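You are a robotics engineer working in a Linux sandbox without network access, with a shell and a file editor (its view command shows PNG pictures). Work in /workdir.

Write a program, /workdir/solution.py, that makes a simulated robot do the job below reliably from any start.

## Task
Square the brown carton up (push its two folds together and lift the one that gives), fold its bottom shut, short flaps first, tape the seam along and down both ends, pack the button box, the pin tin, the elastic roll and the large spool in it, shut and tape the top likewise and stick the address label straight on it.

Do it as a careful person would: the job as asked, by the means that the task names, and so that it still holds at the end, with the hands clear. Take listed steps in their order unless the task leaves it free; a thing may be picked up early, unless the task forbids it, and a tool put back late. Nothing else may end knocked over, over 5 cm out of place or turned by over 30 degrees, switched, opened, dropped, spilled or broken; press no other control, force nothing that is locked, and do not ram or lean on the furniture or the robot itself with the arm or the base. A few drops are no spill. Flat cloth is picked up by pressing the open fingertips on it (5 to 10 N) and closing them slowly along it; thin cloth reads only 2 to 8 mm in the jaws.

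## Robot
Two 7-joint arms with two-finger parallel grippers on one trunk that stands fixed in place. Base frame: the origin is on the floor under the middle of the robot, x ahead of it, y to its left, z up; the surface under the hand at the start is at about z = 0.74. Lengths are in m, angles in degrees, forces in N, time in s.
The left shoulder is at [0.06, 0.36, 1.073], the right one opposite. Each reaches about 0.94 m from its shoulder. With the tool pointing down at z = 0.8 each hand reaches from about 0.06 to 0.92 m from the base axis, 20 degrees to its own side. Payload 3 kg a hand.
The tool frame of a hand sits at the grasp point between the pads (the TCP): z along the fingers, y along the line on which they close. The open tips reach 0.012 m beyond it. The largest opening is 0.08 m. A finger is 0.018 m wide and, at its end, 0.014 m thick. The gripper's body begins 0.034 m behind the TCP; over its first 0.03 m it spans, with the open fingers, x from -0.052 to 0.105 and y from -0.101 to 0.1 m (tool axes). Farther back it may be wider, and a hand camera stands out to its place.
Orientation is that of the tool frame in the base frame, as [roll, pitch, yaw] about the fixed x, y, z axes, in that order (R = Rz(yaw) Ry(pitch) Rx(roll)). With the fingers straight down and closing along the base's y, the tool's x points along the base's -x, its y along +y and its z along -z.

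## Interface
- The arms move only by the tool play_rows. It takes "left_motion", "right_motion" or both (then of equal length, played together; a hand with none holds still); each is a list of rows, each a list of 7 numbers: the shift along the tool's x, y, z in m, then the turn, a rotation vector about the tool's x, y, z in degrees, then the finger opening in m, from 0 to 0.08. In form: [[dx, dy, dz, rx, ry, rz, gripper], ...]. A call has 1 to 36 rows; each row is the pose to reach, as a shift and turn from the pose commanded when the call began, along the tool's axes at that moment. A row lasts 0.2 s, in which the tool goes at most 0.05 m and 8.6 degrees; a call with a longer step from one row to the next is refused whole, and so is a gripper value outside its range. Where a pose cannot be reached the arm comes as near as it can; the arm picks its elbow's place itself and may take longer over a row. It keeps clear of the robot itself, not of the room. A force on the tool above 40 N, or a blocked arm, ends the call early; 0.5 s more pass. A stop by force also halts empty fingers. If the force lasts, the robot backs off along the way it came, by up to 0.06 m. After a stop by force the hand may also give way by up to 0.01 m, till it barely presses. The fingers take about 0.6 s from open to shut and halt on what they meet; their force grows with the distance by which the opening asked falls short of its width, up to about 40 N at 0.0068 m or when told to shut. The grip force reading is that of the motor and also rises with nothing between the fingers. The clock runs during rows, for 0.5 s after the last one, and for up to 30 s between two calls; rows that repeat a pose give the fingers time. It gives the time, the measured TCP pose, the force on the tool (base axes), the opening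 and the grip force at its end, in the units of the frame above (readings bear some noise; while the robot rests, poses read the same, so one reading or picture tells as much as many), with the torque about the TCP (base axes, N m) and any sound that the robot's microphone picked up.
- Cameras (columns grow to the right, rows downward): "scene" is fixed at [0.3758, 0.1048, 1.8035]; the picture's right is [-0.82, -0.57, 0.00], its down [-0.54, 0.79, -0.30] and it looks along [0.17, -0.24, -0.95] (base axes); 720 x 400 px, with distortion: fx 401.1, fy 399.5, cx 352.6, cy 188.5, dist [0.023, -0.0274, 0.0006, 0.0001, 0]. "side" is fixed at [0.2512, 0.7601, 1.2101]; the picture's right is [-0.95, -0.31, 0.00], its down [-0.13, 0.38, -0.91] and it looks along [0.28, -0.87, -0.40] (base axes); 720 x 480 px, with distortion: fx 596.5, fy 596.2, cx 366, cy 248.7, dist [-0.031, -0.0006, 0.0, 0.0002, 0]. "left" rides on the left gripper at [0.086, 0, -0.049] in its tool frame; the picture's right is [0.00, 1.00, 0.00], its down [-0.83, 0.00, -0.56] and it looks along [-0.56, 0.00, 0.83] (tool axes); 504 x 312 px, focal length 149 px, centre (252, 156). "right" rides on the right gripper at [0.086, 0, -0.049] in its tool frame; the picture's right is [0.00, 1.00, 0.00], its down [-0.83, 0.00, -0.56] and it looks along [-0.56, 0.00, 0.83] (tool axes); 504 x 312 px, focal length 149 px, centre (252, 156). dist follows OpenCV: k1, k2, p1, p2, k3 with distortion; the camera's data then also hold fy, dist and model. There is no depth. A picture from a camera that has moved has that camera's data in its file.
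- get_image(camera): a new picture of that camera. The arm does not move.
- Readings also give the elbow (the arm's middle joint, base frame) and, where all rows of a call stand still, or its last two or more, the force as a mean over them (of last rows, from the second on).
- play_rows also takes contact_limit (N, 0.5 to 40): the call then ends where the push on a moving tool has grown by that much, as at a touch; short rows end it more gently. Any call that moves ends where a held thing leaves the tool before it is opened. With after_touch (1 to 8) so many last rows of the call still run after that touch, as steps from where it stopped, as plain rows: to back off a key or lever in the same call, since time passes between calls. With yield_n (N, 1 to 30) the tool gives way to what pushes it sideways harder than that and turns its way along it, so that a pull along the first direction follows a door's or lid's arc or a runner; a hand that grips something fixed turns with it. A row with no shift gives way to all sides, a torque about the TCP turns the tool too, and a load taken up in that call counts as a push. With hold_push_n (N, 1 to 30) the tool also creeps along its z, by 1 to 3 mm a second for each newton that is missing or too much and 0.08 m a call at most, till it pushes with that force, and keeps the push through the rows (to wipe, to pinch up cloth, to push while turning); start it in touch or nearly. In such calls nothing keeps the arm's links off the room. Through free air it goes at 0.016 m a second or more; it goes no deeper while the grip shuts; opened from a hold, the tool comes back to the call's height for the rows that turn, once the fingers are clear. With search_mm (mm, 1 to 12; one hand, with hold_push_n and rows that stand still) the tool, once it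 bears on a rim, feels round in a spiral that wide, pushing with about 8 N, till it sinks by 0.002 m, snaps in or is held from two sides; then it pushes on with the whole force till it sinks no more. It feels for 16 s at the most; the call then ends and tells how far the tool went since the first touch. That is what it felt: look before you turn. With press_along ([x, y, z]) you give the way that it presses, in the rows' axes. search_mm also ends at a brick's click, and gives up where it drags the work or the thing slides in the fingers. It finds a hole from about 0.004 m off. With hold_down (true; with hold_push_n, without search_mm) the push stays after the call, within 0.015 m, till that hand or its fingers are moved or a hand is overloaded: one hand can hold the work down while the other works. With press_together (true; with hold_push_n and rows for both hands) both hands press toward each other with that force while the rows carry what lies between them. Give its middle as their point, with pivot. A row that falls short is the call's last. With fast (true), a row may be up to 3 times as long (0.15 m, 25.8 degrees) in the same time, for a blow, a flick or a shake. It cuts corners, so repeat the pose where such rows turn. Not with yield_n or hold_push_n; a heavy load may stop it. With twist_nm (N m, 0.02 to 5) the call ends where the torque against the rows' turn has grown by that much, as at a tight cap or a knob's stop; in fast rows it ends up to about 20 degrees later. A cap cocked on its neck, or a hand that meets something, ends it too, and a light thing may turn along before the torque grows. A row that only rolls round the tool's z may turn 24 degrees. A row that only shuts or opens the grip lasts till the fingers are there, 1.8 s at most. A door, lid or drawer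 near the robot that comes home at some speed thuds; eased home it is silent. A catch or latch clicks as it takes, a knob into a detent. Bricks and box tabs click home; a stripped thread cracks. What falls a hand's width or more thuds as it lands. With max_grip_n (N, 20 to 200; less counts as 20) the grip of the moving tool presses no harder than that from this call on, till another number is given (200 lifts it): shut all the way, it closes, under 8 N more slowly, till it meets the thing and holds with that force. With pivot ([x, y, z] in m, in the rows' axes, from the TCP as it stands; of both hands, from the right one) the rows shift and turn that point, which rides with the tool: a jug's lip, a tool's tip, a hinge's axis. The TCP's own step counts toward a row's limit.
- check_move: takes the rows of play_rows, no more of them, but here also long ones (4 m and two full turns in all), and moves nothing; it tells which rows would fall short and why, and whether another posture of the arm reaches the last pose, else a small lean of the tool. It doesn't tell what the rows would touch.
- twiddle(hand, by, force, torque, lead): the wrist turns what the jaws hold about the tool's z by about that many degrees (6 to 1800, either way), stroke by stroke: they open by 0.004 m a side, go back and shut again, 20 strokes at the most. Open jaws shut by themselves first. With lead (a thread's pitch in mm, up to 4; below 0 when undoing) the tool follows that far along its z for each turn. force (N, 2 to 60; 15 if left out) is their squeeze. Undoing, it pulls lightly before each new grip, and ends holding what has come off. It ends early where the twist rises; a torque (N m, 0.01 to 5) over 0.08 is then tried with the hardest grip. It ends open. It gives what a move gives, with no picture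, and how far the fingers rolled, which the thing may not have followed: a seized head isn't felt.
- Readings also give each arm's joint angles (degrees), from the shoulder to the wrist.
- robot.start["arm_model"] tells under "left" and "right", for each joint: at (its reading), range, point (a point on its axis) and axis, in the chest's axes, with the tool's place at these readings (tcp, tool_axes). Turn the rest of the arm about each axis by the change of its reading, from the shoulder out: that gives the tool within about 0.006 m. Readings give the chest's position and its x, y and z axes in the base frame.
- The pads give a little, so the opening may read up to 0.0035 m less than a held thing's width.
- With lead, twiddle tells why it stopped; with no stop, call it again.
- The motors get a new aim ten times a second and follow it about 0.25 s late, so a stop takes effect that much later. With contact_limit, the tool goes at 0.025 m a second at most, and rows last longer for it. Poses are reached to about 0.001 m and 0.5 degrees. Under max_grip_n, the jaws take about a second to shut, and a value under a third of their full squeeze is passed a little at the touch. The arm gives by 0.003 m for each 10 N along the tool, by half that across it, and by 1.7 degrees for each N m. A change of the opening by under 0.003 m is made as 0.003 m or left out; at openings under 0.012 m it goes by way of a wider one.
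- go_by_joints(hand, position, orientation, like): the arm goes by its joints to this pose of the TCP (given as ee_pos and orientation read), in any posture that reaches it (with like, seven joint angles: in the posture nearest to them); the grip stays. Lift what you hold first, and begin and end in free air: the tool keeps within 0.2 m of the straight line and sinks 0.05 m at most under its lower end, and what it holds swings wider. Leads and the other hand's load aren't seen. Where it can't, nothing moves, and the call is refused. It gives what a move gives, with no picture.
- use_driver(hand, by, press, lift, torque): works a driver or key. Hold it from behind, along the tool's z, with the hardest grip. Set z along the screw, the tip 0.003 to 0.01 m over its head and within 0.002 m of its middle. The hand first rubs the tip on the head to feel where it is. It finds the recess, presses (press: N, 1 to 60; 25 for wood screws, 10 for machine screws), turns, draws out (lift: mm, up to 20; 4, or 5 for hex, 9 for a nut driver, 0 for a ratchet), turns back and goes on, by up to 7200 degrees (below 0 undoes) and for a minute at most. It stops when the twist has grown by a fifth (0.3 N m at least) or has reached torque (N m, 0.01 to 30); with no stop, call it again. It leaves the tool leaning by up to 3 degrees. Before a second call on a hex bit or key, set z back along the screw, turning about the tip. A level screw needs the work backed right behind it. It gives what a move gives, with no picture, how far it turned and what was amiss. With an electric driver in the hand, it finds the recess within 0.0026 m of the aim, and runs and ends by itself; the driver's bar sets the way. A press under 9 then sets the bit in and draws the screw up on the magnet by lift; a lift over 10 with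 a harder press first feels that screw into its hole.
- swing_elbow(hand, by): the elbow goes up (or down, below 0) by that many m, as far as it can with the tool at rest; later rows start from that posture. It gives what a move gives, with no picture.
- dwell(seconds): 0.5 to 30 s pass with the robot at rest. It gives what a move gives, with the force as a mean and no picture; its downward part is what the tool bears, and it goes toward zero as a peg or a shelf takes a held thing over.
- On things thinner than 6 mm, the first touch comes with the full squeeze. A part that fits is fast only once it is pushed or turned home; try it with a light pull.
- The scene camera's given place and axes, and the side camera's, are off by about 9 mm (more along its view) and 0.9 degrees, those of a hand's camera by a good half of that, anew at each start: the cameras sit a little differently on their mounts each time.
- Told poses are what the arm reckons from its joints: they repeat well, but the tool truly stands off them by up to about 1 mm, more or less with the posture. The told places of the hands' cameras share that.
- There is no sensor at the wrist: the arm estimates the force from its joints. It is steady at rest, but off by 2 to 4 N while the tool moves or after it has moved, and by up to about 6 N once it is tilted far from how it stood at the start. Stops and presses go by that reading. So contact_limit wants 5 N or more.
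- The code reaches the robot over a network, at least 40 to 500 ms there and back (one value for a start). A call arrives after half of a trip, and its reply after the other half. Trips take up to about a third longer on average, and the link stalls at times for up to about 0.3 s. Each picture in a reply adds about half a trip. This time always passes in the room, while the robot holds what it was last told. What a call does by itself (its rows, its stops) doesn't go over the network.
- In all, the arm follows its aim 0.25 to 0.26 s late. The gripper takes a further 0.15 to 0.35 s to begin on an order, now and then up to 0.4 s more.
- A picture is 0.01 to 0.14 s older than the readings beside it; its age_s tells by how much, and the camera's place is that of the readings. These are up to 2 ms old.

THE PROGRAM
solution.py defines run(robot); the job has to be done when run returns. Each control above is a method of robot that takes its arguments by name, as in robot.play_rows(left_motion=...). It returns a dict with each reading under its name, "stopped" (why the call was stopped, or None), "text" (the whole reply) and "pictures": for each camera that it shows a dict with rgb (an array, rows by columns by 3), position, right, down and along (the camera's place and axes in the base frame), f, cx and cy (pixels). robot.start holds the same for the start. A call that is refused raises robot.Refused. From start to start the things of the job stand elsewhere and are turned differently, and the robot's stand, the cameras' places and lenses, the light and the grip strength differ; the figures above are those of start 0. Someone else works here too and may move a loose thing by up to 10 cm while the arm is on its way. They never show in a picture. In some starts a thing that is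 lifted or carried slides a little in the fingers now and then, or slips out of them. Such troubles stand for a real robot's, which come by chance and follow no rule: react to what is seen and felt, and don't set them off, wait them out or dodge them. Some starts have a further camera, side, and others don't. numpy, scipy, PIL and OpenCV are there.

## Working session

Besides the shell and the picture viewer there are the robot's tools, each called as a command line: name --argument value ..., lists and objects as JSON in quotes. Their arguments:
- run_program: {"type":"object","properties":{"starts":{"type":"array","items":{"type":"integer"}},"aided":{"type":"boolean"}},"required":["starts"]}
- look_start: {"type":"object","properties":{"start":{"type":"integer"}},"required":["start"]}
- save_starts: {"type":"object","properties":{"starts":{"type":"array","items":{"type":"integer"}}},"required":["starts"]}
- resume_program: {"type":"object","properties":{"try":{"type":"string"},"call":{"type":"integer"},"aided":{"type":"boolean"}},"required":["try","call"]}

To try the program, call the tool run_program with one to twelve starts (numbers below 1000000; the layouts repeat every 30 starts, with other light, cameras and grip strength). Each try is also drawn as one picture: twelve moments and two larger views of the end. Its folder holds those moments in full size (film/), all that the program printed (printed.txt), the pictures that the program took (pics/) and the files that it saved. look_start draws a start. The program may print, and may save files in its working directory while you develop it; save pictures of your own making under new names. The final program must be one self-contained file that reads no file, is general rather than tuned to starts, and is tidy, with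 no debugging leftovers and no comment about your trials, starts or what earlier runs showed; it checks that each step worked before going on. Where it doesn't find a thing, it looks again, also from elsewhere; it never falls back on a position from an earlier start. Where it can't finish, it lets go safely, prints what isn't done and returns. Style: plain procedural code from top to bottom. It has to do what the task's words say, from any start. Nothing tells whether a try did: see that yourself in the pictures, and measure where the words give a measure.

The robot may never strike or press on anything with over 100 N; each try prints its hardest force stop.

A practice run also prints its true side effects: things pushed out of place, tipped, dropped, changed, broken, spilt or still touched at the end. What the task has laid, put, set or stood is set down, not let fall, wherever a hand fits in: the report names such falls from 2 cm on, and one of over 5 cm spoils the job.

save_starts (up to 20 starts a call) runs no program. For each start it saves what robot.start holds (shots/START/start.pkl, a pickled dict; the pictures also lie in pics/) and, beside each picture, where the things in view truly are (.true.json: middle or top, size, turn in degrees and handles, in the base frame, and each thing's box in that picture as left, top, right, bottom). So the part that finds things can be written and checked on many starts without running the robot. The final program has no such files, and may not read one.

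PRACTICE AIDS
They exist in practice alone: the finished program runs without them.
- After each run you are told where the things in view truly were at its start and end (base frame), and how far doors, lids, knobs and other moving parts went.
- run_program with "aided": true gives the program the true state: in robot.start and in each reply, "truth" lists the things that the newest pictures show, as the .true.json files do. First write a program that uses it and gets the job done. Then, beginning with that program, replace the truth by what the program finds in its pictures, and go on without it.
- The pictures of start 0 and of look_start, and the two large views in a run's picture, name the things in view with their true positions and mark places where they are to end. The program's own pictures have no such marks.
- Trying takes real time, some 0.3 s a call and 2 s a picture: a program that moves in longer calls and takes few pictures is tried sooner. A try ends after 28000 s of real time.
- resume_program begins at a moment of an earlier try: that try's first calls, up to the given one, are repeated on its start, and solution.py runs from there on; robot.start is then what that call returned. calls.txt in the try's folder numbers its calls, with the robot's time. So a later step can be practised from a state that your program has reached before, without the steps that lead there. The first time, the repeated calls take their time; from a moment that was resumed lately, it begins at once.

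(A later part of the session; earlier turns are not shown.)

```bash
cd /workdir; cat src/20_vision.py src/30_things.py
```

```text
# ---------------------------------------------------------------- seeing

# A view holds maps of how much each pixel looks like an edge of some direction or like some colour.
# A model is an array with a row for each point: its place, the way of its edge, its map and its weight.
EDGE_MAPS = 12
MOUNT, MOUNT_AXES = vec(0.086, 0, -0.049), frame(vec(-0.562, 0, 0.827), Y)

# Each colour's limits, relative to the table's tone: the measure, the limit and the margin inside it.
LIGHT, RED, YELLOW, WARM, ROSY = vec(1, 0, 0), vec(0, 1, 0), vec(0, 0, 1), vec(0, 1, 1), vec(0, 1, -1)
COLOURS = {"card": ((WARM, 0.085, 0.09), (RED, 0.45, -0.1), (YELLOW, 0.55, -0.1), (LIGHT, -1.7, 0.3)),
           "wood": ((WARM, 0.09, -0.05), (WARM, -0.17, 0.05), (RED, 0.08, -0.03), (RED, -0.08, 0.03),
                    (LIGHT, -0.9, 0.2)),
           "walnut": ((ROSY, 0.04, 0.04), (RED, 0.4, -0.1), (WARM, -0.15, 0.1), (LIGHT, -0.1, -0.1)),
           "red": ((RED, 0.4, 0.12), (YELLOW, 0.2, -0.15)),
           "amber": ((RED, 0.15, 0.06), (RED, 0.5, -0.1), (YELLOW, 0.12, 0.1)),
           "tape": ((YELLOW, 0.45, 0.15), (RED, 0.16, 0.08), (RED, 0.75, -0.1)),
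           "blue": ((WARM, -0.62, -0.15), (LIGHT, -1.3, 0.3)),
           "yellow": ((YELLOW, 0.35, 0.15), (RED, 0.2, -0.08), (LIGHT, -0.8, 0.2)),
           "white": ((WARM, -0.15, -0.07), (WARM, -0.55, 0.1), (LIGHT, -0.45, 0.3)),
           "grey": ((WARM, -0.13, -0.07), (WARM, -0.62, 0.1), (LIGHT, -1.3, 0.3)),
           "dark": ((LIGHT, -0.75, -0.3),)}


def camera(view):
    """The true place and axes of the camera that took the view."""
    error = S["mount"][view["hand"]]
    return view["origin"] + view["axes"] @ error[:3], view["axes"] @ Rotation.from_rotvec(error[3:]).as_matrix()


def project(view, points):
    origin, axes = camera(view)
    q = (points - origin) @ axes
    pixels = view["centre"] + view["focal"] * q[..., :2] / np.maximum(q[..., 2:], 1e-3)
    return pixels.clip(-999, 1999).astype(np.float32)


def sample(image, pixels, outside=0.0):
    flat = pixels.reshape(-1, pixels.shape[-2], 2)
    values = cv2.remap(image, flat, None, cv2.INTER_LINEAR, borderValue=(outside,) * 3)
    return values.reshape(pixels.shape[:-1] + image.shape[2:])


def corners(xs, ys, zs):
    return np.array([[x, y, z] for x in xs for y in ys for z in zs], float)


def spanned(view, points):
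    """The pixels that a convex body with these corners covers."""
    hull = cv2.convexHull(project(view, points).astype(np.int32))
    return cv2.fillConvexPoly(np.zeros(view["rgb"].shape[:2], np.uint8), hull, 1) > 0


def free_pixels(view):
    """1 where the hand's own fingers and body do not hide the room."""
    p, R = view["tool"]
    half = view["opening"] / 2
    parts = [corners((-0.03, 0.03), (-0.1, 0.1), (-0.033, -0.06))]
    for side in (1, -1):
        parts.append(np.r_[corners((-0.012, 0.012), (side * (half - 0.002), side * (half + 0.017)), (0.015, -0.01)),
                           corners((-0.014, 0.014), (side * half, side * (half + 0.031)), (-0.035,))])
    free = np.ones(view["rgb"].shape[:2], np.float32)
    for part in parts:
        free[spanned(view, p + part @ R.T)] = 0
    return free


def tones(rgb):
    """Brightness, redness and yellowness, as logarithms."""
    red, green, blue = np.moveaxis(np.log(rgb + 4), -1, 0)
    return np.stack([green, red - green, green - blue], -1)


def edge_maps(rgb):
    level = cv2.GaussianBlur(rgb, (0, 0), 4) + 12
    slopes = [cv2.Sobel(rgb, -1, i, 1 - i, scale=1 / 8) / level for i in (1, 0)]
    slopes = [s @ np.float32([[0.3, 2, 0], [0.4, -2, 1.5], [0.3, 0, -1.5]]) for s in slopes]
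    angles = np.arange(EDGE_MAPS) * np.pi / EDGE_MAPS
    across = np.array([np.linalg.norm(slopes[1] * np.cos(a) - slopes[0] * np.sin(a), axis=2) for a in angles])
    strength = np.maximum(across - 0.7 * np.roll(across, EDGE_MAPS // 2, 0) - 0.005, 0)
    return strength / (strength + 0.06)


def colour_maps(tone):
    """From -1 to 1 for each of COLOURS; tone is taken relative to the table's."""
    return np.clip([np.min([(tone @ measure - limit) / margin for measure, limit, margin in limits], 0)
                    for limits in COLOURS.values()], -1, 1)


def map_of(colour):
    return EDGE_MAPS + list(COLOURS).index(colour)


def table_tone(view, tone):
    """The table's tone. Its hue is learnt from a hand's first picture, its brightness taken from each."""
    if view["hand"] not in S["wood"]:
        pixels = project(view, corners(np.linspace(0.5, 0.72, 40), np.linspace(-0.7, 0.4, 110), (TABLE,)))
        seen = sample(tone, pixels)[sample(view["free"], pixels) > 0.99]
        seen = seen[seen[:, 0] > np.percentile(seen[:, 0], 75) - 0.35]
        by_warmth = seen[np.argsort(seen[:, 1] + seen[:, 2])]
        S["wood"][view["hand"]] = np.median(by_warmth[len(seen) // 8:len(seen) * 5 // 9], 0)
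    wood = S["wood"][view["hand"]]
    alike = tone[(abs(tone - wood) < (0.5, 0.035, 0.05)).all(-1) & (view["free"] > 0), 0]
    return vec(np.percentile(alike, 80) if len(alike) > 3000 else wood[0], *wood[1:]) - vec(0.05, 0, 0)


def make_view(hand, picture, opening):
    rgb = cv2.GaussianBlur(picture["rgb"].astype(np.float32), (0, 0), 0.6)
    origin, axes = np.array(picture["position"]), np.array([picture[k] for k in ("right", "down", "along")]).T
    view = {"hand": hand, "rgb": rgb, "opening": opening, "origin": origin, "axes": axes,
            "tool": (origin - axes @ MOUNT_AXES.T @ MOUNT, axes @ MOUNT_AXES.T),
            "focal": picture["f"], "centre": vec(picture["cx"], picture["cy"])}
    view["free"] = free_pixels(view)
    tone = tones(cv2.GaussianBlur(rgb, (0, 0), 0.8))
    view["tone"] = (tone - table_tone(view, tone)).astype(np.float32)
    view["maps"] = np.concatenate([edge_maps(rgb), colour_maps(view["tone"])]).astype(np.float32)
    return view


def look(hand):
    picture = S["robot"].get_image(camera=hand)["pictures"][hand]
    return make_view(hand, picture, width(hand))


def edges(*points, closed=False, spacing=0.005):
    """The part of a model that expects an edge along a line through these points."""
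    points = np.array(points + points[:1] * closed, float)
    rows = []
        count = max(1, round(np.linalg.norm(b - a) / spacing))
        rows += [np.r_[a + (b - a) * (k + 0.5) / count, unit(b - a), -1, 1] for k in range(count)]
    return np.array(rows)


def patch(points, colour, weight=1.0):
    """The part of a model that expects a colour at these points, or any other if the weight is below 0."""
    return np.array([np.r_[p, X, map_of(colour), weight / len(points)] for p in points])


def rectangle(half_x, half_y, z):
    return corners((half_x, -half_x), (half_y, -half_y), (z,))[[0, 1, 3, 2]]


def circle(radius, z, count=24):
    return np.array([at(radius * heading(360 * k / count), z) for k in range(count)])


def placed(points, pose):
    """Points over the table in a thing's own axes, in the base frame; pose is x, y and yaw."""
    return points @ rot(Z, pose[2]).T + at(pose, TABLE)


def hidden(points, origin, faces):
    """Which points lie behind one of the rectangular faces, seen from origin."""
    covered = np.zeros(len(points), bool)
    rays = points - origin
    for face in faces:
        a, b = face[1] - face[0], face[3] - face[0]
        normal = unit(np.cross(a, b))
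        share = (face[0] - origin) @ normal / (rays @ normal + 1e-12)
        hit = origin + share[:, None] * rays - face[0]
        covered |= ((share > 0) & ((1 - share) * abs(rays @ normal) > 0.001)
                    & (0 < hit @ a) & (hit @ a < a @ a) & (0 < hit @ b) & (hit @ b < b @ b))
    return covered


def in_sight(view, model, pose, faces):
    """The model's rows that its own faces do not hide, with places and ways in the base frame."""
    rows = np.c_[placed(model[:, :3], pose), model[:, 3:6] @ rot(Z, pose[2]).T, model[:, 6:]]
    keep = ~hidden(rows[:, :3], camera(view)[0], [placed(face, pose) for face in faces])
    return rows[keep], keep


def on_maps(view, rows, pixels):
    """What the rows' maps show at these pixels, and how far each pixel is in sight."""
    du, dv = (project(view, rows[:, :3] + 0.002 * rows[:, 3:6]) - project(view, rows[:, :3])).T
    layer = np.where(rows[:, 6] < 0, np.round(np.arctan2(dv, du) / np.pi * EDGE_MAPS) % EDGE_MAPS, rows[:, 6])
    height, breadth = view["free"].shape
    seen = sample(view["free"], pixels)
    stacked = pixels + np.c_[0 * layer, layer * height].astype(np.float32)
    return sample(view["maps"].reshape(-1, breadth), stacked) * seen, seen


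def scores(views, thing, pose, shifts=np.zeros((1, 3))):
    """How well a thing, a model with its faces, fits the views at each of the shifts from a pose."""
    total, weight = 0, 0.05 * (1 + len(views)) * abs(thing[0][:, 7]).sum()
    for view in views:
        rows, _ = in_sight(view, thing[0], pose, thing[1])
        if len(rows):
            values, seen = on_maps(view, rows, project(view, rows[:, :3] + shifts[:, None]))
            total, weight = total + values @ rows[:, 7], weight + seen @ abs(rows[:, 7])
    return total / weight + np.zeros(len(shifts))


def search(views, thing, pose, spans, step, turn):
    """The pose that fits best within spans (in x, y and yaw) of the given one, and its score."""
    xs, ys, turns = (size * np.arange(-round(span / size), round(span / size) + 1)
                     for span, size in zip(spans, (step, step, turn)))
    shifts = corners(xs, ys, (0,))
    table = np.array([scores(views, thing, pose + t * Z, shifts) for t in turns])
    i, j = np.unravel_index(table.argmax(), table.shape)
    return pose + shifts[j] + turns[i] * Z, table[i, j]


def nearest_edges(view, rows, span):
    """For each row the pixel of the best edge within span pixels of it, that edge's normal and its strength."""
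    pixels = project(view, rows[:, :3])
    du, dv = (project(view, rows[:, :3] + 0.002 * rows[:, 3:6]) - pixels).T
    normals = np.c_[-dv, du] / (np.hypot(du, dv)[:, None] + 1e-6)
    offsets = np.arange(-span - 1.5, span + 1.6, 0.25, dtype=np.float32)[:, None]
    values, seen = on_maps(view, rows, pixels + offsets[..., None] * normals)
    best = (values * np.exp(-0.3 * (offsets / span) ** 2) * (abs(offsets) <= span)).argmax(0)
    peak = values[best, np.arange(len(rows))]
    share = np.maximum(values - 0.8 * peak, 0) * (abs(offsets - offsets[best, 0]) <= 1.5) + 1e-9
    offset = (share * offsets).sum(0) / share.sum(0)
    return pixels + offset[:, None] * normals, normals, np.clip(3 * peak - 0.6, 0, 1) * (seen.min(0) > 0.99)


def refine(views, things, poses, pad_views=()):
    """Fits the things' poses to the edges by least squares, and the mounts of the cameras that took pad_views."""
    hands = [view["hand"] for view in pad_views]
    units = np.r_[[0.005, 0.005, 0.005, 0.005, 0.005, 0.005] * len(hands), [0.02, 0.02, 20] * len(things)]
    values = np.r_[[v for hand in hands for v in S["mount"][hand]], np.ravel(poses)] / units
    prior = np.r_[np.zeros(6 * len(hands)), values[6 * len(hands):]]

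    def apply(values):
        S["mount"].update(zip(hands, (values * units)[:6 * len(hands)].reshape(-1, 6)))
        return (values * units)[6 * len(hands):].reshape(-1, 3)

    def residuals(values):
        now = apply(values)
        return np.concatenate([values - prior] + [
            ((project(view, points if i is None else placed(points, now[i])) - pixels) * normals).sum(1) * strength
            for view, i, points, pixels, normals, strength in pairs])

    for span in (3, 2, 1.5):
        pairs = []
        for view in pad_views:
            rows = pad_rows(view)
            rows = rows[rows[:, 6] < 0]
            pairs.append((view, None, rows[:, :3], *nearest_edges(unmasked(view), rows, span)))
        for i, ((model, faces), pose) in enumerate(zip(things, apply(values))):
            model = model[model[:, 6] < 0]
            for view in views:
                rows, keep = in_sight(view, model, pose, faces)
                if len(rows):
                    pairs.append((view, i, model[keep, :3], *nearest_edges(view, rows, span)))
        values = least_squares(residuals, values, loss="soft_l1", f_scale=0.4, diff_step=None, max_nfev=12,
                               jac=lambda v: np.array([(residuals(v + d) - residuals(v - d)) / 0.04
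                                                       for d in 0.02 * np.eye(len(v))]).T).x
    return apply(values)


def fit(views, thing, pose, span, turn):
    """Moves a thing to where it fits best near the given pose. Returns that pose and its score."""
    size = abs(thing[0][:, :2]).max()
    for step in (span / 8, span / 24):
        pose, _ = search(views, thing, pose, (span, span, turn), step, np.degrees(step / size))
        span, turn = 1.5 * step, min(turn, np.degrees(1.5 * step / size))
    pose = refine(views, [thing], [pose])[0]
    return pose, scores(views, thing, pose)[0]


def pad_rows(view):
    """The model of the dark finger pads, in the base frame."""
    parts = []
    for side in (1, -1):
        inner, outer, finger = side * (view["opening"] / 2 + vec(0.0015, 0.0087, 0.0137))
        parts += [edges((0.0088, inner, 0.0076), (0.0088, outer, 0.0076), (0.0088, outer, -0.0065),
                        (-0.0088, outer, -0.0065), (-0.0088, inner, -0.0065), spacing=0.002),
                  edges((0.0088, finger, 0.0076), (0.0088, finger, -0.0025), spacing=0.002),
                  patch(corners((0.007,), np.linspace(inner, outer, 5)[1:-1], (0.005, 0, -0.005)), "dark", 5)]
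    model, (p, R) = np.vstack(parts), view["tool"]
    return np.c_[p + model[:, :3] @ R.T, model[:, 3:6] @ R.T, model[:, 6:]]


def unmasked(view):
    return dict(view, free=np.ones_like(view["free"]))


def find_pads(views):
    """Finds roughly how a hand's camera truly sits, from where its pictures show the finger pads."""
    shifts = corners(*[np.arange(-0.018, 0.0181, 0.0012)] * 3)
    total = 0
    for view in views:
        rows = pad_rows(view)
        pixels = project(view, rows[:, :3] - (shifts @ view["axes"].T)[:, None])
        total += on_maps(unmasked(view), rows, pixels)[0] @ rows[:, 7]
    S["mount"][views[0]["hand"]][:3] += shifts[total.argmax()]
    for view in views:
        view["free"] = free_pixels(view)
# ---------------------------------------------------------------- what the things look like

BOARD, LABEL_HEIGHT = 0.008, 0.075           # over the table
LABEL_LONG, LABEL_SHORT = 0.114, 0.076
HUB = vec(0.035, 0.008, 0)                   # of the gun's roll, from the gun's middle, the roller lying ahead


def grid(half_x, half_y, z, count=4):
    return corners(np.linspace(-half_x, half_x, count), np.linspace(-half_y, half_y, count), (z,))


def rim(half_x, half_y, z, count=5):
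    return np.array([p for p in grid(half_x, half_y, z, count) if abs(p[0]) == half_x or abs(p[1]) == half_y])


def sides(low, high):
    """The faces between two rectangles that lie one over the other."""
    return [np.array([low[k - 1], low[k], high[k], high[k - 1]]) for k in range(4)]


def on_face(face):
    shares = (0.08, 0.36, 0.64, 0.92)
    return np.array([face[0] + a * (face[1] - face[0]) + b * (face[3] - face[0]) for a in shares for b in shares])


def slab(half_x, half_y, z, colour, margin):
    return np.vstack([edges(*rectangle(half_x, half_y, z), closed=True, spacing=(half_x + half_y) / 14),
                      patch(grid(half_x - margin, half_y - margin, z), colour, 30),
                      patch(rim(half_x + margin, half_y + margin, z), colour, -30)])


def block(half_x, half_y, foot, top, colour):
    low, high = rectangle(half_x, half_y, foot), rectangle(half_x, half_y, top)
    model = np.vstack([edges(*high, closed=True), edges(*low, closed=True),
                       patch(grid(half_x - 0.004, half_y - 0.004, top), colour, 40),
                       patch(rim(half_x + 0.005, half_y + 0.005, top), colour, -20),
                       patch(rim(half_x + 0.005, half_y + 0.005, foot), colour, -20)])
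    return model, [high] + sides(low, high)


def reel(radius, top):
    return np.vstack([edges(*circle(radius, top), closed=True), patch(circle(radius - 0.005, top, 12), "white", 15),
                      patch(circle(radius + 0.005, top, 12), "white", -15)]), []


def tape_gun():
    handle, roller = vec(-0.087, -0.0172, 0), vec(0.143, -0.051, 0)
    return np.vstack([edges(*(HUB + circle(0.0355, 0.054)), closed=True),
                      edges(*(handle + rectangle(0.064, 0.0105, 0.037))[[0, 3, 2, 1]], spacing=0.008),
                      patch(HUB + circle(0.028, 0.054, 12), "red", 20),
                      patch(HUB + circle(0.045, 0.054, 12), "amber", 20),
                      patch(handle + grid(0.05, 0.005, 0.037), "red", 20),
                      patch(handle + corners((-0.05, -0.02, 0.01), (-0.035, 0.035), (0.025,)), "red", -10),
                      patch(roller + circle(0.004, 0.054, 4), "dark", 10)]), []


def gun_on_edge(side, pitch, height):
    """The gun standing on an edge, its plate on the left (side is 1) or on the right, its front raised by pitch."""
    def stood(points):
        return (points - 0.029 * Z) @ (rot(Y, -pitch) @ rot(X, 90 * side)).T + height * Z

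    def arc(z, spread):
        return stood(HUB + [at(0.054 * heading(side * (90 - pitch) + a), z) for a in np.linspace(-spread, spread, 9)])

    def handle(xs, zs):
        return stood(corners(xs, (-0.0172 + side * 0.006,), zs))

    roll = np.vstack([arc(z, 55) for z in (0.016, 0.03, 0.044)])
    model = np.vstack([edges(*arc(0.054, 70)), edges(*handle((-0.025, -0.15), (0.013, 0.045))[[0, 2, 3, 1]]),
                       patch(handle(np.linspace(-0.14, -0.04, 6), (0.022, 0.036)), "red", 25),
                       patch(handle((-0.14, -0.1, -0.06), (-0.012, 0.07)), "red", -10),
                       patch(roll, "amber", 25), patch(roll, "red", -10),
                       patch(stood(corners((0.11, 0.135), (-0.05,), (0.02, 0.035, 0.048))), "amber", 20),
                       patch(stood(HUB + circle(0.022, 0.056, 8)), "red", 15),
                       patch(stood(HUB + circle(0.012, 0, 8)), "amber", -15)])
    return model, [stood(HUB + rectangle(0.042, 0.042, z)) for z in (0.004, 0.052)]


def label_on_feeder():
    feeder = corners(np.linspace(-0.014, 0.066, 4), (0.049, -0.049), (LABEL_HEIGHT,))
    label = slab(LABEL_LONG / 2, LABEL_SHORT / 2, LABEL_HEIGHT, "white", 0.005)
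    return np.vstack([label, patch(feeder, "dark", 20)]), []


def board():
    return np.vstack([slab(0.1, 0.085, BOARD, "walnut", 0.007), patch(rim(0.093, 0.078, BOARD, 7), "wood", -15),
                      patch(rim(0.107, 0.092, BOARD, 7), "wood", 15)]), []


def lying_reel(radius, length):
    """A reel on its side, its axis along y."""
    arc = np.array([radius * rot(Y, angle) @ Z for angle in range(-90, 91, 30)]) + (BOARD + radius) * Z
    end, side = length / 2 * Y, (radius - 0.001) * X
    return np.vstack([edges(*(arc + end)), edges(*(arc - end)),
                      *[edges(*(way * side + (BOARD + radius) * Z + np.outer((1, -1), end))) for way in (1, -1)],
                      patch(np.vstack([arc[2:5] + share * end for share in (-0.8, -0.3, 0.3, 0.8)]), "grey", 25),
                      patch(rim(radius + 0.008, length / 2 + 0.009, BOARD + radius), "grey", -25)]), []


def table_edge():
    ys = np.linspace(-0.35, 0.35, 20)
    return np.vstack([edges((0, -0.35, 0), (0, 0.35, 0), spacing=0.01), patch(corners((0.01,), ys, (0,)), "wood", 10),
                      patch(corners((-0.01,), ys, (0,)), "wood", -10)]), []


def flap(height, way, angle):
    """The face of the flap on the side way of a standing carton, turned in by angle."""
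    half = vec(HALF_LONG, HALF_SHORT, 0)
    hinge, side = way * half + (height - 0.004 * abs(way[0])) * Z, np.cross(Z, way) * (half - 0.0055)
    out = FLAP * rot(side, -angle) @ Z
    return np.array([hinge - side, hinge + side, hinge + side + out, hinge - side + out])


def carton(height, long, short):
    """The standing carton, its long and short flaps turned in by these angles."""
    half = HALF_LONG + CARD / 2, HALF_SHORT + CARD / 2
    low, high = rectangle(*half, 0), rectangle(*half, height - 0.004)
    walls = sides(low, high)
    flaps = [flap(height, side * way, angle) for way, angle in ((Y, long), (X, short)) for side in (1, -1)]
    parts = [edges(*low, closed=True), patch(rim(half[0] + 0.008, half[1] + 0.008, 0, 7), "card", -60),
             patch(np.vstack([on_face(wall) for wall in walls]), "card", 80)]
    parts += [edges(a, b) for a, b in zip(low, high)]
    if long == 90:
        top = height + CARD / 2
        parts += [edges(*rectangle(HALF_LONG - 0.0055, HALF_SHORT, top), closed=True),
                  edges((0.02 - HALF_LONG, 0, top), (HALF_LONG - 0.01, 0, top)),
                  patch(grid(HALF_LONG - 0.008, HALF_SHORT - 0.008, top), "card", 40)]
    return np.vstack(parts), walls + flaps


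def tube(angle):
    """The opened carton lying on a long wall, its open ends ahead and behind, its short walls raised by angle."""
    length, breadth = WALL / 2 + FLAP, HALF_LONG + CARD / 2
    up = rot(X, -angle) @ -Y * (2 * HALF_SHORT + CARD)
    low = rectangle(length, breadth, 0) - up * Y / 2
    high = low + up
    faces = [high, low[[0, 3, 3, 0]] + np.outer((0, 0, 1, 1), up), low[[1, 2, 2, 1]] + np.outer((0, 0, 1, 1), up)]
    parts = [edges(*low, closed=True), edges(*high, closed=True)] + [edges(a, b) for a, b in zip(low, high)]
    parts += [patch(np.vstack([on_face(face) for face in faces]), "card", 100),
              patch(rim(length + 0.01, breadth + 0.01, 0, 7) - up * Y / 2, "card", -60)]
    return np.vstack(parts), faces


THINGS = {"flat carton": (slab(WALL / 2 + FLAP, 0.17, 0.008, "card", 0.008), []),
          "tape gun": tape_gun(),
          "gun, plate on the left": gun_on_edge(1, 6, 0.046),
          "gun, plate on the right": gun_on_edge(-1, 22, 0.049),
          "label": label_on_feeder(),
          "board": board(),
          "button box": block(0.035, 0.024, BOARD, BOARD + 0.024, "blue"),
          "pin tin": block(0.03, 0.022, BOARD, BOARD + 0.02, "yellow"),
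          "elastic roll": reel(0.027, BOARD + 0.024),
          "large spool": reel(0.02, BOARD + 0.056),
          "fallen spool": lying_reel(0.02, 0.056)}


def find(views, thing, pose, spans):
    """Searches widely by colour alone, then fits the edges. Returns the pose and its score."""
    model, faces = thing
    size = abs(model[:, :2]).max()
    step = 0.004 + size / 20
    pose, _ = search(views, (model[model[:, 6] >= 0], faces), pose, spans, step, np.degrees(step / size))
    return fit(views, thing, pose, 3 * step, min(spans[2], np.degrees(2 * step / size)))
```

```bash
cd /workdir; cat src/40_finding.py src/50_carton.py
```

```text
# ---------------------------------------------------------------- finding

ITEMS = ("button box", "pin tin", "elastic roll", "large spool")
ROUND = ITEMS[2:]
SPOOL = ("large spool", "fallen spool")
GUN = ("tape gun", "gun, plate on the left", "gun, plate on the right")
GOOD = 0.35                      # a thing counts as found from this score on

# Where each thing is searched for at first: a pose, and the spans in x, y and yaw around it.
AREAS = {"flat carton": (vec(0.6, -0.2, 15), (0.22, 0.25, 90)), "tape gun": (vec(0.6, -0.5, 0), (0.22, 0.2, 60)),
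         "label": (vec(0.7, 0.07, 0), (0.22, 0.22, 60)), "board": (vec(0.55, 0.12, 0), (0.2, 0.24, 90))}


def look_from(left, right):
    move(left=left, right=right)
    return [look(hand) for hand in HANDS]


def overview(x, y):
    """Pictures from both hands, the cameras pointing straight down on either side of a place."""
    return look_from(*[(vec(x, y + 0.2 * side, 1.05), rot(Y, 33) @ down(0), 0.08) for side in (1, -1)])


def spans_of(name, distance, turn):
    return distance, distance, 0 if name in ROUND else turn


def survey():
    """Finds the table's edge and all things, and with them how the hands' cameras truly sit."""
    views = look_from((vec(0.42, 0.15, 1.1), down(0)), (vec(0.42, -0.35, 1.1), down(0)))
    views += overview(0.62, -0.12) + overview(0.52, 0)
    for hand in HANDS:
        find_pads([view for view in views if view["hand"] == hand])
    S["edge"] = search(views, table_edge(), vec(0.4, -0.15, 0), (0.16, 0, 0), 0.002, 1)[0][0]
    elsewhere = [(0.62, 0.08), (0.58, -0.24)]
    for name in (*AREAS, *ITEMS):
        pose, spans = AREAS.get(name) or (S["board"], spans_of(name, 0.13, 90))
        S[name], score = find(views, THINGS[name], pose, spans)
        while score < GOOD and elsewhere:
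            views += overview(*elsewhere.pop(0))
            S[name], score = find(views, THINGS[name], pose, spans)
        if score < GOOD:
            raise Trouble(f"the {name} is not to be seen")
    views += look_from((at(S["board"], 0.98), down(-90)), gun_grip("tape gun", 0.2))
    views += look_from((at(S["board"], 1.0), down(0)), (at(S["flat carton"] - 0.08 * Y, 0.98), down(90)))
    hub = edges(*circle(0.0355, 0.054), closed=True), []
    names = [name for name in (*AREAS, *ITEMS) if name != "tape gun"]
    poses = refine(views, [THINGS[name] for name in names] + [hub],
                   [S[name] for name in names] + [at(placed(HUB, S["tape gun"]), 0)], views[:2])
    S.update(zip(names, poses))
    S["carton"] = S["flat carton"]


def plan_places():
    """Chooses where the carton lies, is turned over, packed and taped, between the gun and the things on the left."""
    edge, right = S["edge"], placed(HUB, S["tape gun"])[1] + 0.055
    things = np.r_[placed(rim(0.1, 0.085, 0, 9), S["board"]), placed(rim(0.075, 0.059, 0, 9) + 0.013 * X, S["label"])]

    def left(x):
        return things[things[:, 0] < x + 0.16, 1].min(initial=0.2)

    def place(x, room_right, room_left, wish=-0.2):
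        low, high = right + room_right, left(x) - room_left
        return vec(x, np.clip(wish, low, high) if low <= high else (low + high) / 2, 0)

    S["flat spot"] = place(edge + 0.105, 0.2, 0.215)
    if abs(S["large spool"][0] - S["flat spot"][0]) < 0.055:
        S["flat spot"][1] = min(S["flat spot"][1], S["large spool"][1] - 0.328)
    S["left limit"] = left(edge + 0.105)
    S["spot"] = place(max(edge + 0.115, 0.46), 0.215, 0.205)
    S["pack spot"] = place(max(edge + 0.09, 0.46), 0.15, 0.19, -0.16)
    S["tape spot"] = place(0.58 + 0.45 * (edge - 0.395), 0.13, 0.15)


def rest_pose(hand):
    """Clear of the carton, with the camera turned to it."""
    x, y, _ = S["carton"]
    return vec(np.clip(x - 0.04, 0.42, 0.56), y + SIDE[hand] * 0.34, 1.08), rot(X, -SIDE[hand] * 20) @ down(0)


def rest(*hands):
    hands = [hand for hand in hands if np.linalg.norm(place_of(hand) - rest_pose(hand)[0]) > 0.04
             or angle_between(turn_of(hand), rest_pose(hand)[1]) > 5]
    if hands:
        move(**{hand: [(at(place_of(hand), max(place_of(hand)[2], 1.05)), None), (rest_pose(hand)[0], None, 0.08)]
                for hand in hands}, may_stop=True)
    for hand in hands:
        reach(hand, *rest_pose(hand))


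def spot_carton(views, thing, span=0.024):
    """The carton's pose and score: near where it should be, else anywhere around."""
    near = fit(views, thing, S["carton"], span, 8)
    if near[1] > GOOD + 0.12:
        return near
    far = find(views, thing, S["carton"], (0.14, 0.14, 45))
    return far if far[1] > near[1] + 0.05 else near


def see_carton(thing):
    """Updates the carton's pose from both cameras, the hands standing back. Returns the views."""
    rest(*HANDS)
    views = [look(hand) for hand in HANDS]
    pose, score = spot_carton(views, thing)
    if score < GOOD:
        views = look_from(*[(place_of(hand) + vec(-0.08, -0.08 * SIDE[hand], 0.05), None) for hand in HANDS])
        pose, score = spot_carton(views, thing)
    if score < GOOD:
        raise Trouble("the carton does not look as it should")
    S["carton"] = pose
    return views


def see_held_carton(height):
    """Updates the pose of the carton whose long flaps the left hand holds down."""
    rest("right")
    pose, score = fit([look(hand) for hand in HANDS], carton(height, 90, 90), S["carton"], 0.014, 7)
    if score < GOOD - 0.1:
        raise Trouble("the long flaps are not shut")
    S["carton"] = pose


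def see_tube():
    """Updates the pose of the carton that lies on a long wall, and returns how far its short walls have risen."""
    rest(*HANDS)
    views = [look(hand) for hand in HANDS]
    for angles in ((85,), (0, 16, 26, 35, 45, 60)):
        (pose, score), angle = max(((spot_carton(views, tube(a)), a) for a in angles), key=lambda found: found[0][1])
        if score > GOOD:
            S["carton"] = pose
            return angle
    raise Trouble("the carton does not look as it should")


def flap_angles(views, height, long, short, pair):
    """How far the long (pair is Y) or short (X) flaps are turned in, judged by their free edges."""
    faces, found = carton(height, long, short)[1], []
    for way in (pair, -pair):
        others = [face for face in faces if not np.allclose(face[0], flap(height, way, 0)[0])]
        angles = np.arange(-110, 120, 2)
        fits = [scores(views, (edges(*face[[1, 2, 3, 0]]), others + [face]), S["carton"])[0]
                for face in (flap(height, way, angle) for angle in angles)]
        found.append(angles[np.argmax(fits)])
    return np.array(found)


def relative(points, pose):
    """The inverse of placed."""
    return (points - at(pose, TABLE)) @ rot(Z, pose[2])


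def sunk(name):
    """How far an item stands below the board's top, which it may have left."""
    off_board = (abs(relative(at(S[name], 0), S["board"])[:2]) > (0.1, 0.085)).any()
    return BOARD * (name in ITEMS + SPOOL and off_board)


def as_it_lies(name):
    model, faces = THINGS[name]
    return np.c_[model[:, :3] - sunk(name) * Z, model[:, 3:]], [face - sunk(name) * Z for face in faces]


def outline(name):
    model = as_it_lies(name)[0]
    return placed(model[model[:, 7] > 0, :3], S[name])


def without_others(view):
    """Blanks the open carton, the label and the items that still wait, so that none passes for the one in search."""
    bodies = [outline(name) for name in S["waiting"] + ["label"]]
    bodies.append(placed(np.r_[rectangle(HALF_LONG, HALF_SHORT, 0), rectangle(HALF_LONG, HALF_SHORT, UPRIGHT)],
                         S["carton"]))
    for body in bodies:
        view["maps"][:, spanned(view, body)] = -1
    return view


def look_around(hand, name):
    """Searches for a thing that is not where it was, from high over several places. Tells as what it was found."""
    middle, views = at(vec(S["edge"] + 0.2, S[name][1]), S[name][2]), []
    go(hand, at(place_of(hand), max(place_of(hand)[2], 1.0)), opening=0.08, may_stop=True)
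    for back, aside in ((0.1, 0), (0.03, 0.14), (0.06, -0.12)):
        go(hand, vec(middle[0] - back, middle[1] + aside * SIDE[hand], 1.06), rot(Y, 18) @ down(0), may_stop=True)
        views.append(without_others(look(hand)) if name in ITEMS + SPOOL else look(hand))
        if len(views) > 1:
            found = {form: find(views, THINGS[form], middle, (0.25, *spans_of(form, 0.3, 180)[1:]))
                     for form in (SPOOL if name in SPOOL else GUN if name in GUN else [name])}
            form = max(found, key=lambda form: found[form][1])
            pose, score = found[form]
            if score > GOOD + 0.08:
                S[form] = at(pose, wrap(pose[2]))
                return form
    raise Trouble(f"the {name} is not to be seen")


def still_there(eye, name):
    """Looks at a thing again and updates its pose. Tells whether it lies about where it did."""
    before = S[name]
    pose, score = fit([look(eye)], as_it_lies(name), before, 0.016, spans_of(name, 0, 9)[2])
    if score < GOOD - 0.07:
        return False
    S[name] = at(pose, before[2]) if name in ROUND else pose
    return np.hypot(*(S[name] - before)[:2]) < 0.012 and abs(S[name][2] - before[2]) < 7


def close_in(hand, name, viewpoint, rises, eye=None):
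    """Comes down on a thing, looking at each of the rises, and starts anew wherever it is not as expected."""
    for _ in range(4):
        reach(hand, *viewpoint(name, rises[0]))
        for rise in rises:
            if go(hand, *viewpoint(name, rise), 0.08, step=0.03, may_stop=True) or not still_there(eye or hand, name):
                break
        else:
            return name
        name = look_around(hand, name)
    raise Trouble(f"the {name} does not stay where it is seen")
# ---------------------------------------------------------------- the carton's shape

def drag_flat():
    """Slides the flat carton to its place, square to the robot, under the open right fingertips."""
    def grip_yaw():
        yaw = np.clip(0, -40 - min(turn(), 0), 120 - max(turn(), 0))
        return yaw + wrap(S["flat carton"][2] - yaw, 90)

    def turn():
        """The hand turns a little further than the carton, which lags behind."""
        wanted = -wrap(S["flat carton"][2] - 20, 180) - 20
        return wanted + np.clip(0.2 * wanted, -3.5, 3.5)

    S["flat carton"] = S["carton"]
    close_in("right", "flat carton", lambda name, rise: (at(S[name], TABLE + rise), down(grip_yaw())),
             (0.16, 0.035), "left")
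    middle, goal, start_yaw = S["flat carton"], S["flat spot"], grip_yaw()
    go("right", at(middle, TABLE + 0.035), down(start_yaw), step=0.02)
    touch("right", -0.022 * Z)
    low = place_of("right")[2] - 0.004
    go("right", at(middle, low), step=0.002, hold=1)
    move(right=[(at(middle + (goal - middle) * min(1, 1.4 * s) + 0.022 * np.sin(np.pi * s) * X, low),
                 down(start_yaw + turn() * s)) for s in np.linspace(0, 1, 11)[1:]], step=0.015, turn=4, hold=1)
    shift("right", 0.03 * Z, step=0.01)
    S["carton"] = goal


def square_up(opened):
    """Pushes the two folds together, lifts the right one and bends the tube over so that it stays square."""
    x, fold = S["carton"][0], S["carton"][1] + 0.102 + 0.069 * np.cos(np.radians(opened))
    room = float(np.clip(fold - (S["left limit"] - 0.155), 0, 0.12))

    def stop(y, lean, z):
        R = rot(X, -lean) @ down(-90)
        tip = vec(x, y, TABLE + z + 0.0012 + 0.018 * np.sin(np.radians(lean)))
        return tip - R @ vec(-0.009, 0, TIP), R, 0.0

    def lifter(y, a, more=0.0, press=1.0):
        wall = rot(X, -a) @ -Y
        corner = vec(x, y - 0.202, TABLE + CARD) + 0.14 * wall
        squeeze = np.interp(a, (0, 5, 10, 17, 30, 45, 78, 100),
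                            (0.012, 0.025 + more, 0.026 + more, 0.0205, 0.006, 0.003, 0.002, 0))
        load = np.interp(a, (55, 75, 105, 130), (0, 0.0045, 0.005, 0.002))
        R = rot(X, -np.interp(a, (32, 72), (8, 45))) @ down(90)
        contact = vec(-0.009, 0, TIP - np.interp(a, (0, 10, 45), (0.002, 0.0055, 0.012)))
        return corner + press * (squeeze * Y - load * wall) - R @ contact, R, 0.0

    def both_at(a, more=0.0, gap=0.0):
        y = fold - room * np.interp(a, (max(opened, 36), max(opened, 36) + 16), (0, 1))
        lean, z = np.interp(a, (50, 64, 78), (0, 27, 29)), np.interp(a, (24, 34, 64, 78), (0, 0.003, 0.003, 0.007))
        return {"left": stop(y + 0.45 * gap, lean, z), "right": lifter(y - gap, a, more)}

    first = max(opened - 8, 0)
    clear = both_at(first, gap=0.026)
    both([{hand: (p + rise * Z, R, 0.0) for hand, (p, R, _) in clear.items()} for rise in (0.2, 0.03)])
    for more in (0.0, 0.003, 0.005, None):
        both([clear], step=0.008)
        if more is None:
            raise Trouble("the carton's folds do not give")
        both([both_at(first)], step=0.004, hold=1)
        if opened:
            break
        if not both([both_at(a, more) for a in np.arange(1, 31, 1.5)], hold=2, may_stop=True):
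            if force("left")[1] - force("right")[1] < 32:
                break
            both([both_at(a) for a in (25, 20, 15, 10, 5, 0)])
    both([both_at(a) for a in np.arange(first or 32, 79, 2)], step=0.009, turn=4, hold=1, may_stop=True)
    fold -= room
    press = np.interp(force("right")[2], (17, 33), (1, 0.4))
    both([{"left": stop(fold + np.interp(a, (80, 96), (0, 0.018)), 29, 0.007), "right": lifter(fold, a, press=press)}
          for a in range(80, 97, 2)], step=0.009, turn=4, hold=1, may_stop=True)
    for waypoint in (stop(fold + 0.04, 29, 0.02), stop(fold + 0.07, 27, 0.12), stop(fold + 0.16, 0, 0.3)):
        move(left=waypoint, step=0.03, may_stop=True)
    move(right=[lifter(fold, a, press=press) for a in range(98, 135, 3)], hold=12, may_stop=True)
    move(right=[lifter(fold, a, press=-0.5) for a in range(126, 81, -4)]
         + [(lifter(fold, 82)[0] + vec(0, -0.02, 0.05), None)])
    S["carton"] = vec(x, fold - 0.11, 0)


def wall_hold(middle, yaw, reach, roll, offset):
    """Both hands' fingertips on two opposite walls, which face left and right of the heading yaw."""
    across = heading(yaw + 90)
    up = rot(across, roll) @ Z
    poses = {}
    for hand in HANDS:
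        outward = SIDE[hand] * across
        R = frame(-outward * np.cos(np.radians(14)) - up * np.sin(np.radians(14)), up)
        poses[hand] = (middle + offset + outward * reach - R @ vec(0.009, 0, TIP), R, 0.03)
    return poses


def tip_over(half_width, grip, roll, heights):
    """Lifts the carton between both hands and turns it a quarter forwards.

    grip is where the fingertips lie, ahead of and above the walls' middle; heights are those of
    that middle over the table before, during and after the turn.
    """
    def pose(p, height, heading_now, angle, gap):
        offset = rot(Z, heading_now) @ rot(Y, angle) @ vec(grip[0], 0, grip[1])
        return wall_hold(at(p, TABLE + height), heading_now, half_width + gap, roll + angle, offset)

    middle, yaw, goal, goal_yaw = S["carton"], S["carton"][2], S["spot"], 0
    before, during, after = heights
    squeeze = -0.005
    above = pose(middle, before + 0.17, yaw, 0, 0.05)
    both([{hand: (above[hand][0], rot(X, -SIDE[hand] * 50) @ down(0), 0.03) for hand in HANDS}]
         * bool(turn_of("left")[2, 2] < -0.8) + [above, pose(middle, before + 0.03, yaw, 0, 0.025)])
    both([pose(middle, before, yaw, 0, 0.012)], step=0.02)
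    both([pose(middle, before, yaw, 0, squeeze)], step=0.004, hold=1)
    S["lifted"] = True
    both([pose(middle, before + 0.01, yaw, 0, squeeze)], step=0.005)
    both([pose(middle, during, yaw, 0, squeeze)]
         + [pose(middle + (goal - middle) * s, during, yaw + (goal_yaw - yaw) * s, 90 * s, squeeze)
            for s in np.linspace(0, 1, 16)[1:]]
         + [pose(goal, after + 0.008, goal_yaw, 90, squeeze)], step=0.02)
    both([pose(goal, after - 0.001, goal_yaw, 90, squeeze)], step=0.003, hold=1)
    S["lifted"] = False
    both([pose(goal, after - 0.001, goal_yaw, 90, 0.012)], step=0.004)
    both([pose(goal, after + 0.02, goal_yaw, 90, 0.025), pose(goal, after + 0.14, goal_yaw, 90, 0.05)], may_stop=True)
    S["carton"] = goal


def on_flap(hinge, outward, angle, radius, R, gap=0.0, opening=0.0):
    """The leading fingertip on the outer face of a flap that is turned in by angle, radius from its hinge."""
    s, c = np.sin(np.radians(angle)), np.cos(np.radians(angle))
    along, normal = Z * c - outward * s, outward * c + Z * s
    corners = fingertips(R, opening)
    leading = corners.mean(0) - np.sign(R[:, 1] @ outward) * opening / 2 * R[:, 1]
    return (hinge + along * (radius - leading @ along)
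            + normal * (CARD / 2 + gap - (corners @ normal).min()), R, opening)


def fold_short_flaps(height):
    """Folds in the two short flaps, on the left and the right, together, so that the carton stays put."""
    middle, yaw, hinge_height = S["carton"], S["carton"][2] - 90, TABLE + height - 0.004

    def pose(angle, gap=0.0, rise=0.0):
        poses = {}
        for hand in HANDS:
            outward = SIDE[hand] * heading(yaw + 90)
            R = rot(heading(yaw), -SIDE[hand] * 48) @ down(yaw)
            poses[hand] = on_flap(at(middle, hinge_height + rise) + outward * HALF_LONG, outward, angle, 0.045, R, gap)
        return poses

    both([pose(0, 0.04, 0.09), pose(0, 0.02)])
    both([pose(a) for a in np.linspace(0, 105, 16)], step=0.007, hold=5)
    both([pose(a) for a in np.linspace(105, 40, 7)] + [pose(30, 0.02, 0.03), pose(0, 0.04, 0.09)], step=0.02)


def holding_pose(height, along, across, direction, slope, rise):
    """The left fingertips, spread, on the carton's top; direction and slope tell how the hand points."""
    R = aim(S["carton"][2] + direction, slope)
    p = placed(vec(along, across, height + CARD / 2 + rise), S["carton"])
    return p - lowest_point(R, 0.06), R, 0.06


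def shut_long_flaps(height):
    """Folds in both long flaps and leaves the left hand astride the seam, holding them down."""
    middle, yaw, hinge_height = S["carton"], S["carton"][2], TABLE + height

    def pose(hand, angle, gap=0.0, rise=0.0):
        outward = SIDE[hand] * heading(yaw + 90)
        R = rot(heading(yaw), -SIDE[hand] * 55) @ down(yaw - SIDE[hand] * 90)
        hinge = at(middle, hinge_height + rise) + outward * HALF_SHORT + 0.025 * heading(yaw)
        return on_flap(hinge, outward, angle, 0.055, R, gap)

    def poses(*values):
        return {hand: pose(hand, *values) for hand in HANDS}

    def sweep(angle, gap=0.0, rise=0.0):
        hinge = at(middle, hinge_height + rise) + HALF_SHORT * heading(yaw + 90) - 0.066 * heading(yaw)
        return on_flap(hinge, heading(yaw + 90), angle, 0.05, aim(yaw - 47, 40), gap, 0.06)

    both([poses(0, 0.05, 0.09), poses(0, 0.03)])
    both([poses(a) for a in np.linspace(0, 96, 16)], step=0.007, hold=10)
    move(left=[pose("left", a) for a in (80, 60, 40, 20)] + [pose("left", 0, 0.05, 0.1)], step=0.02)
    reach("left", *sweep(0, 0.04, 0.1)[:2], (41, 34, -2, 111, 126, 19, -2))
    move(left=[sweep(10, 0.02, 0.02), sweep(20, 0.005)])
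    move(left=[sweep(a) for a in range(25, 90, 8)]
         + [holding_pose(height, -0.062, v, -47, 40, h) for v, h in ((0.03, 0.002), (0, 0.002), (0, -0.01))],
         step=0.007, hold=1)
    move(right=[pose("right", 90, 0.02), pose("right", 0, 0.05, 0.1)], step=0.02)
    see_held_carton(height)


def crease_short_flaps(height):
    """Bends each short flap far in, between the right fingers astride its wall, so that it stays down."""
    middle, yaw, hinge_height = S["carton"], S["carton"][2] - 90, TABLE + height - 0.004
    across, R = heading(yaw + 90), down(yaw)
    for side in (1, -1):
        wall = middle + side * HALF_LONG * across - 0.036 * heading(yaw)
        astride, low = wall - side * 0.011 * across, hinge_height - 0.014
        go("right", at(astride, hinge_height + 0.065), R, 0.042)
        go("right", at(astride, low + 0.016), step=0.012)
        go("right", at(astride, low), step=0.005, hold=1)
        for inward, opening in ((0.013, 0.03), (0.007, 0.018)):
            go("right", at(wall - side * inward * across, low), opening=opening, hold=3, may_stop=True)
        wait(1.5)
        go("right", at(astride, low), opening=0.042, hold=3)
        go("right", at(astride, hinge_height + 0.065), step=0.02)


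def swing_round(height, goal):
    """Turns and slides the standing carton by a long flap."""
    def pose(share, rise):
        now = S["carton"] + (goal - S["carton"]) * share
        return placed(vec(0, HALF_SHORT, height + FLAP - 0.014 + rise), now), down(now[2])

    go("right", *pose(0, 0.06), 0.05)
    go("right", *pose(0, 0), step=0.02)
    go("right", opening=0.0, hold=4)
    if not 0.001 < width("right") < 0.008:
        raise Trouble("the long flap is not between the fingers")
    move(right=[pose(s, 0.001) for s in np.linspace(0, 1, 16)] + [pose(1, 0)], step=0.012, hold=2)
    go("right", opening=0.04, hold=3)
    go("right", *pose(1, 0.06))
    S["carton"] = goal
```

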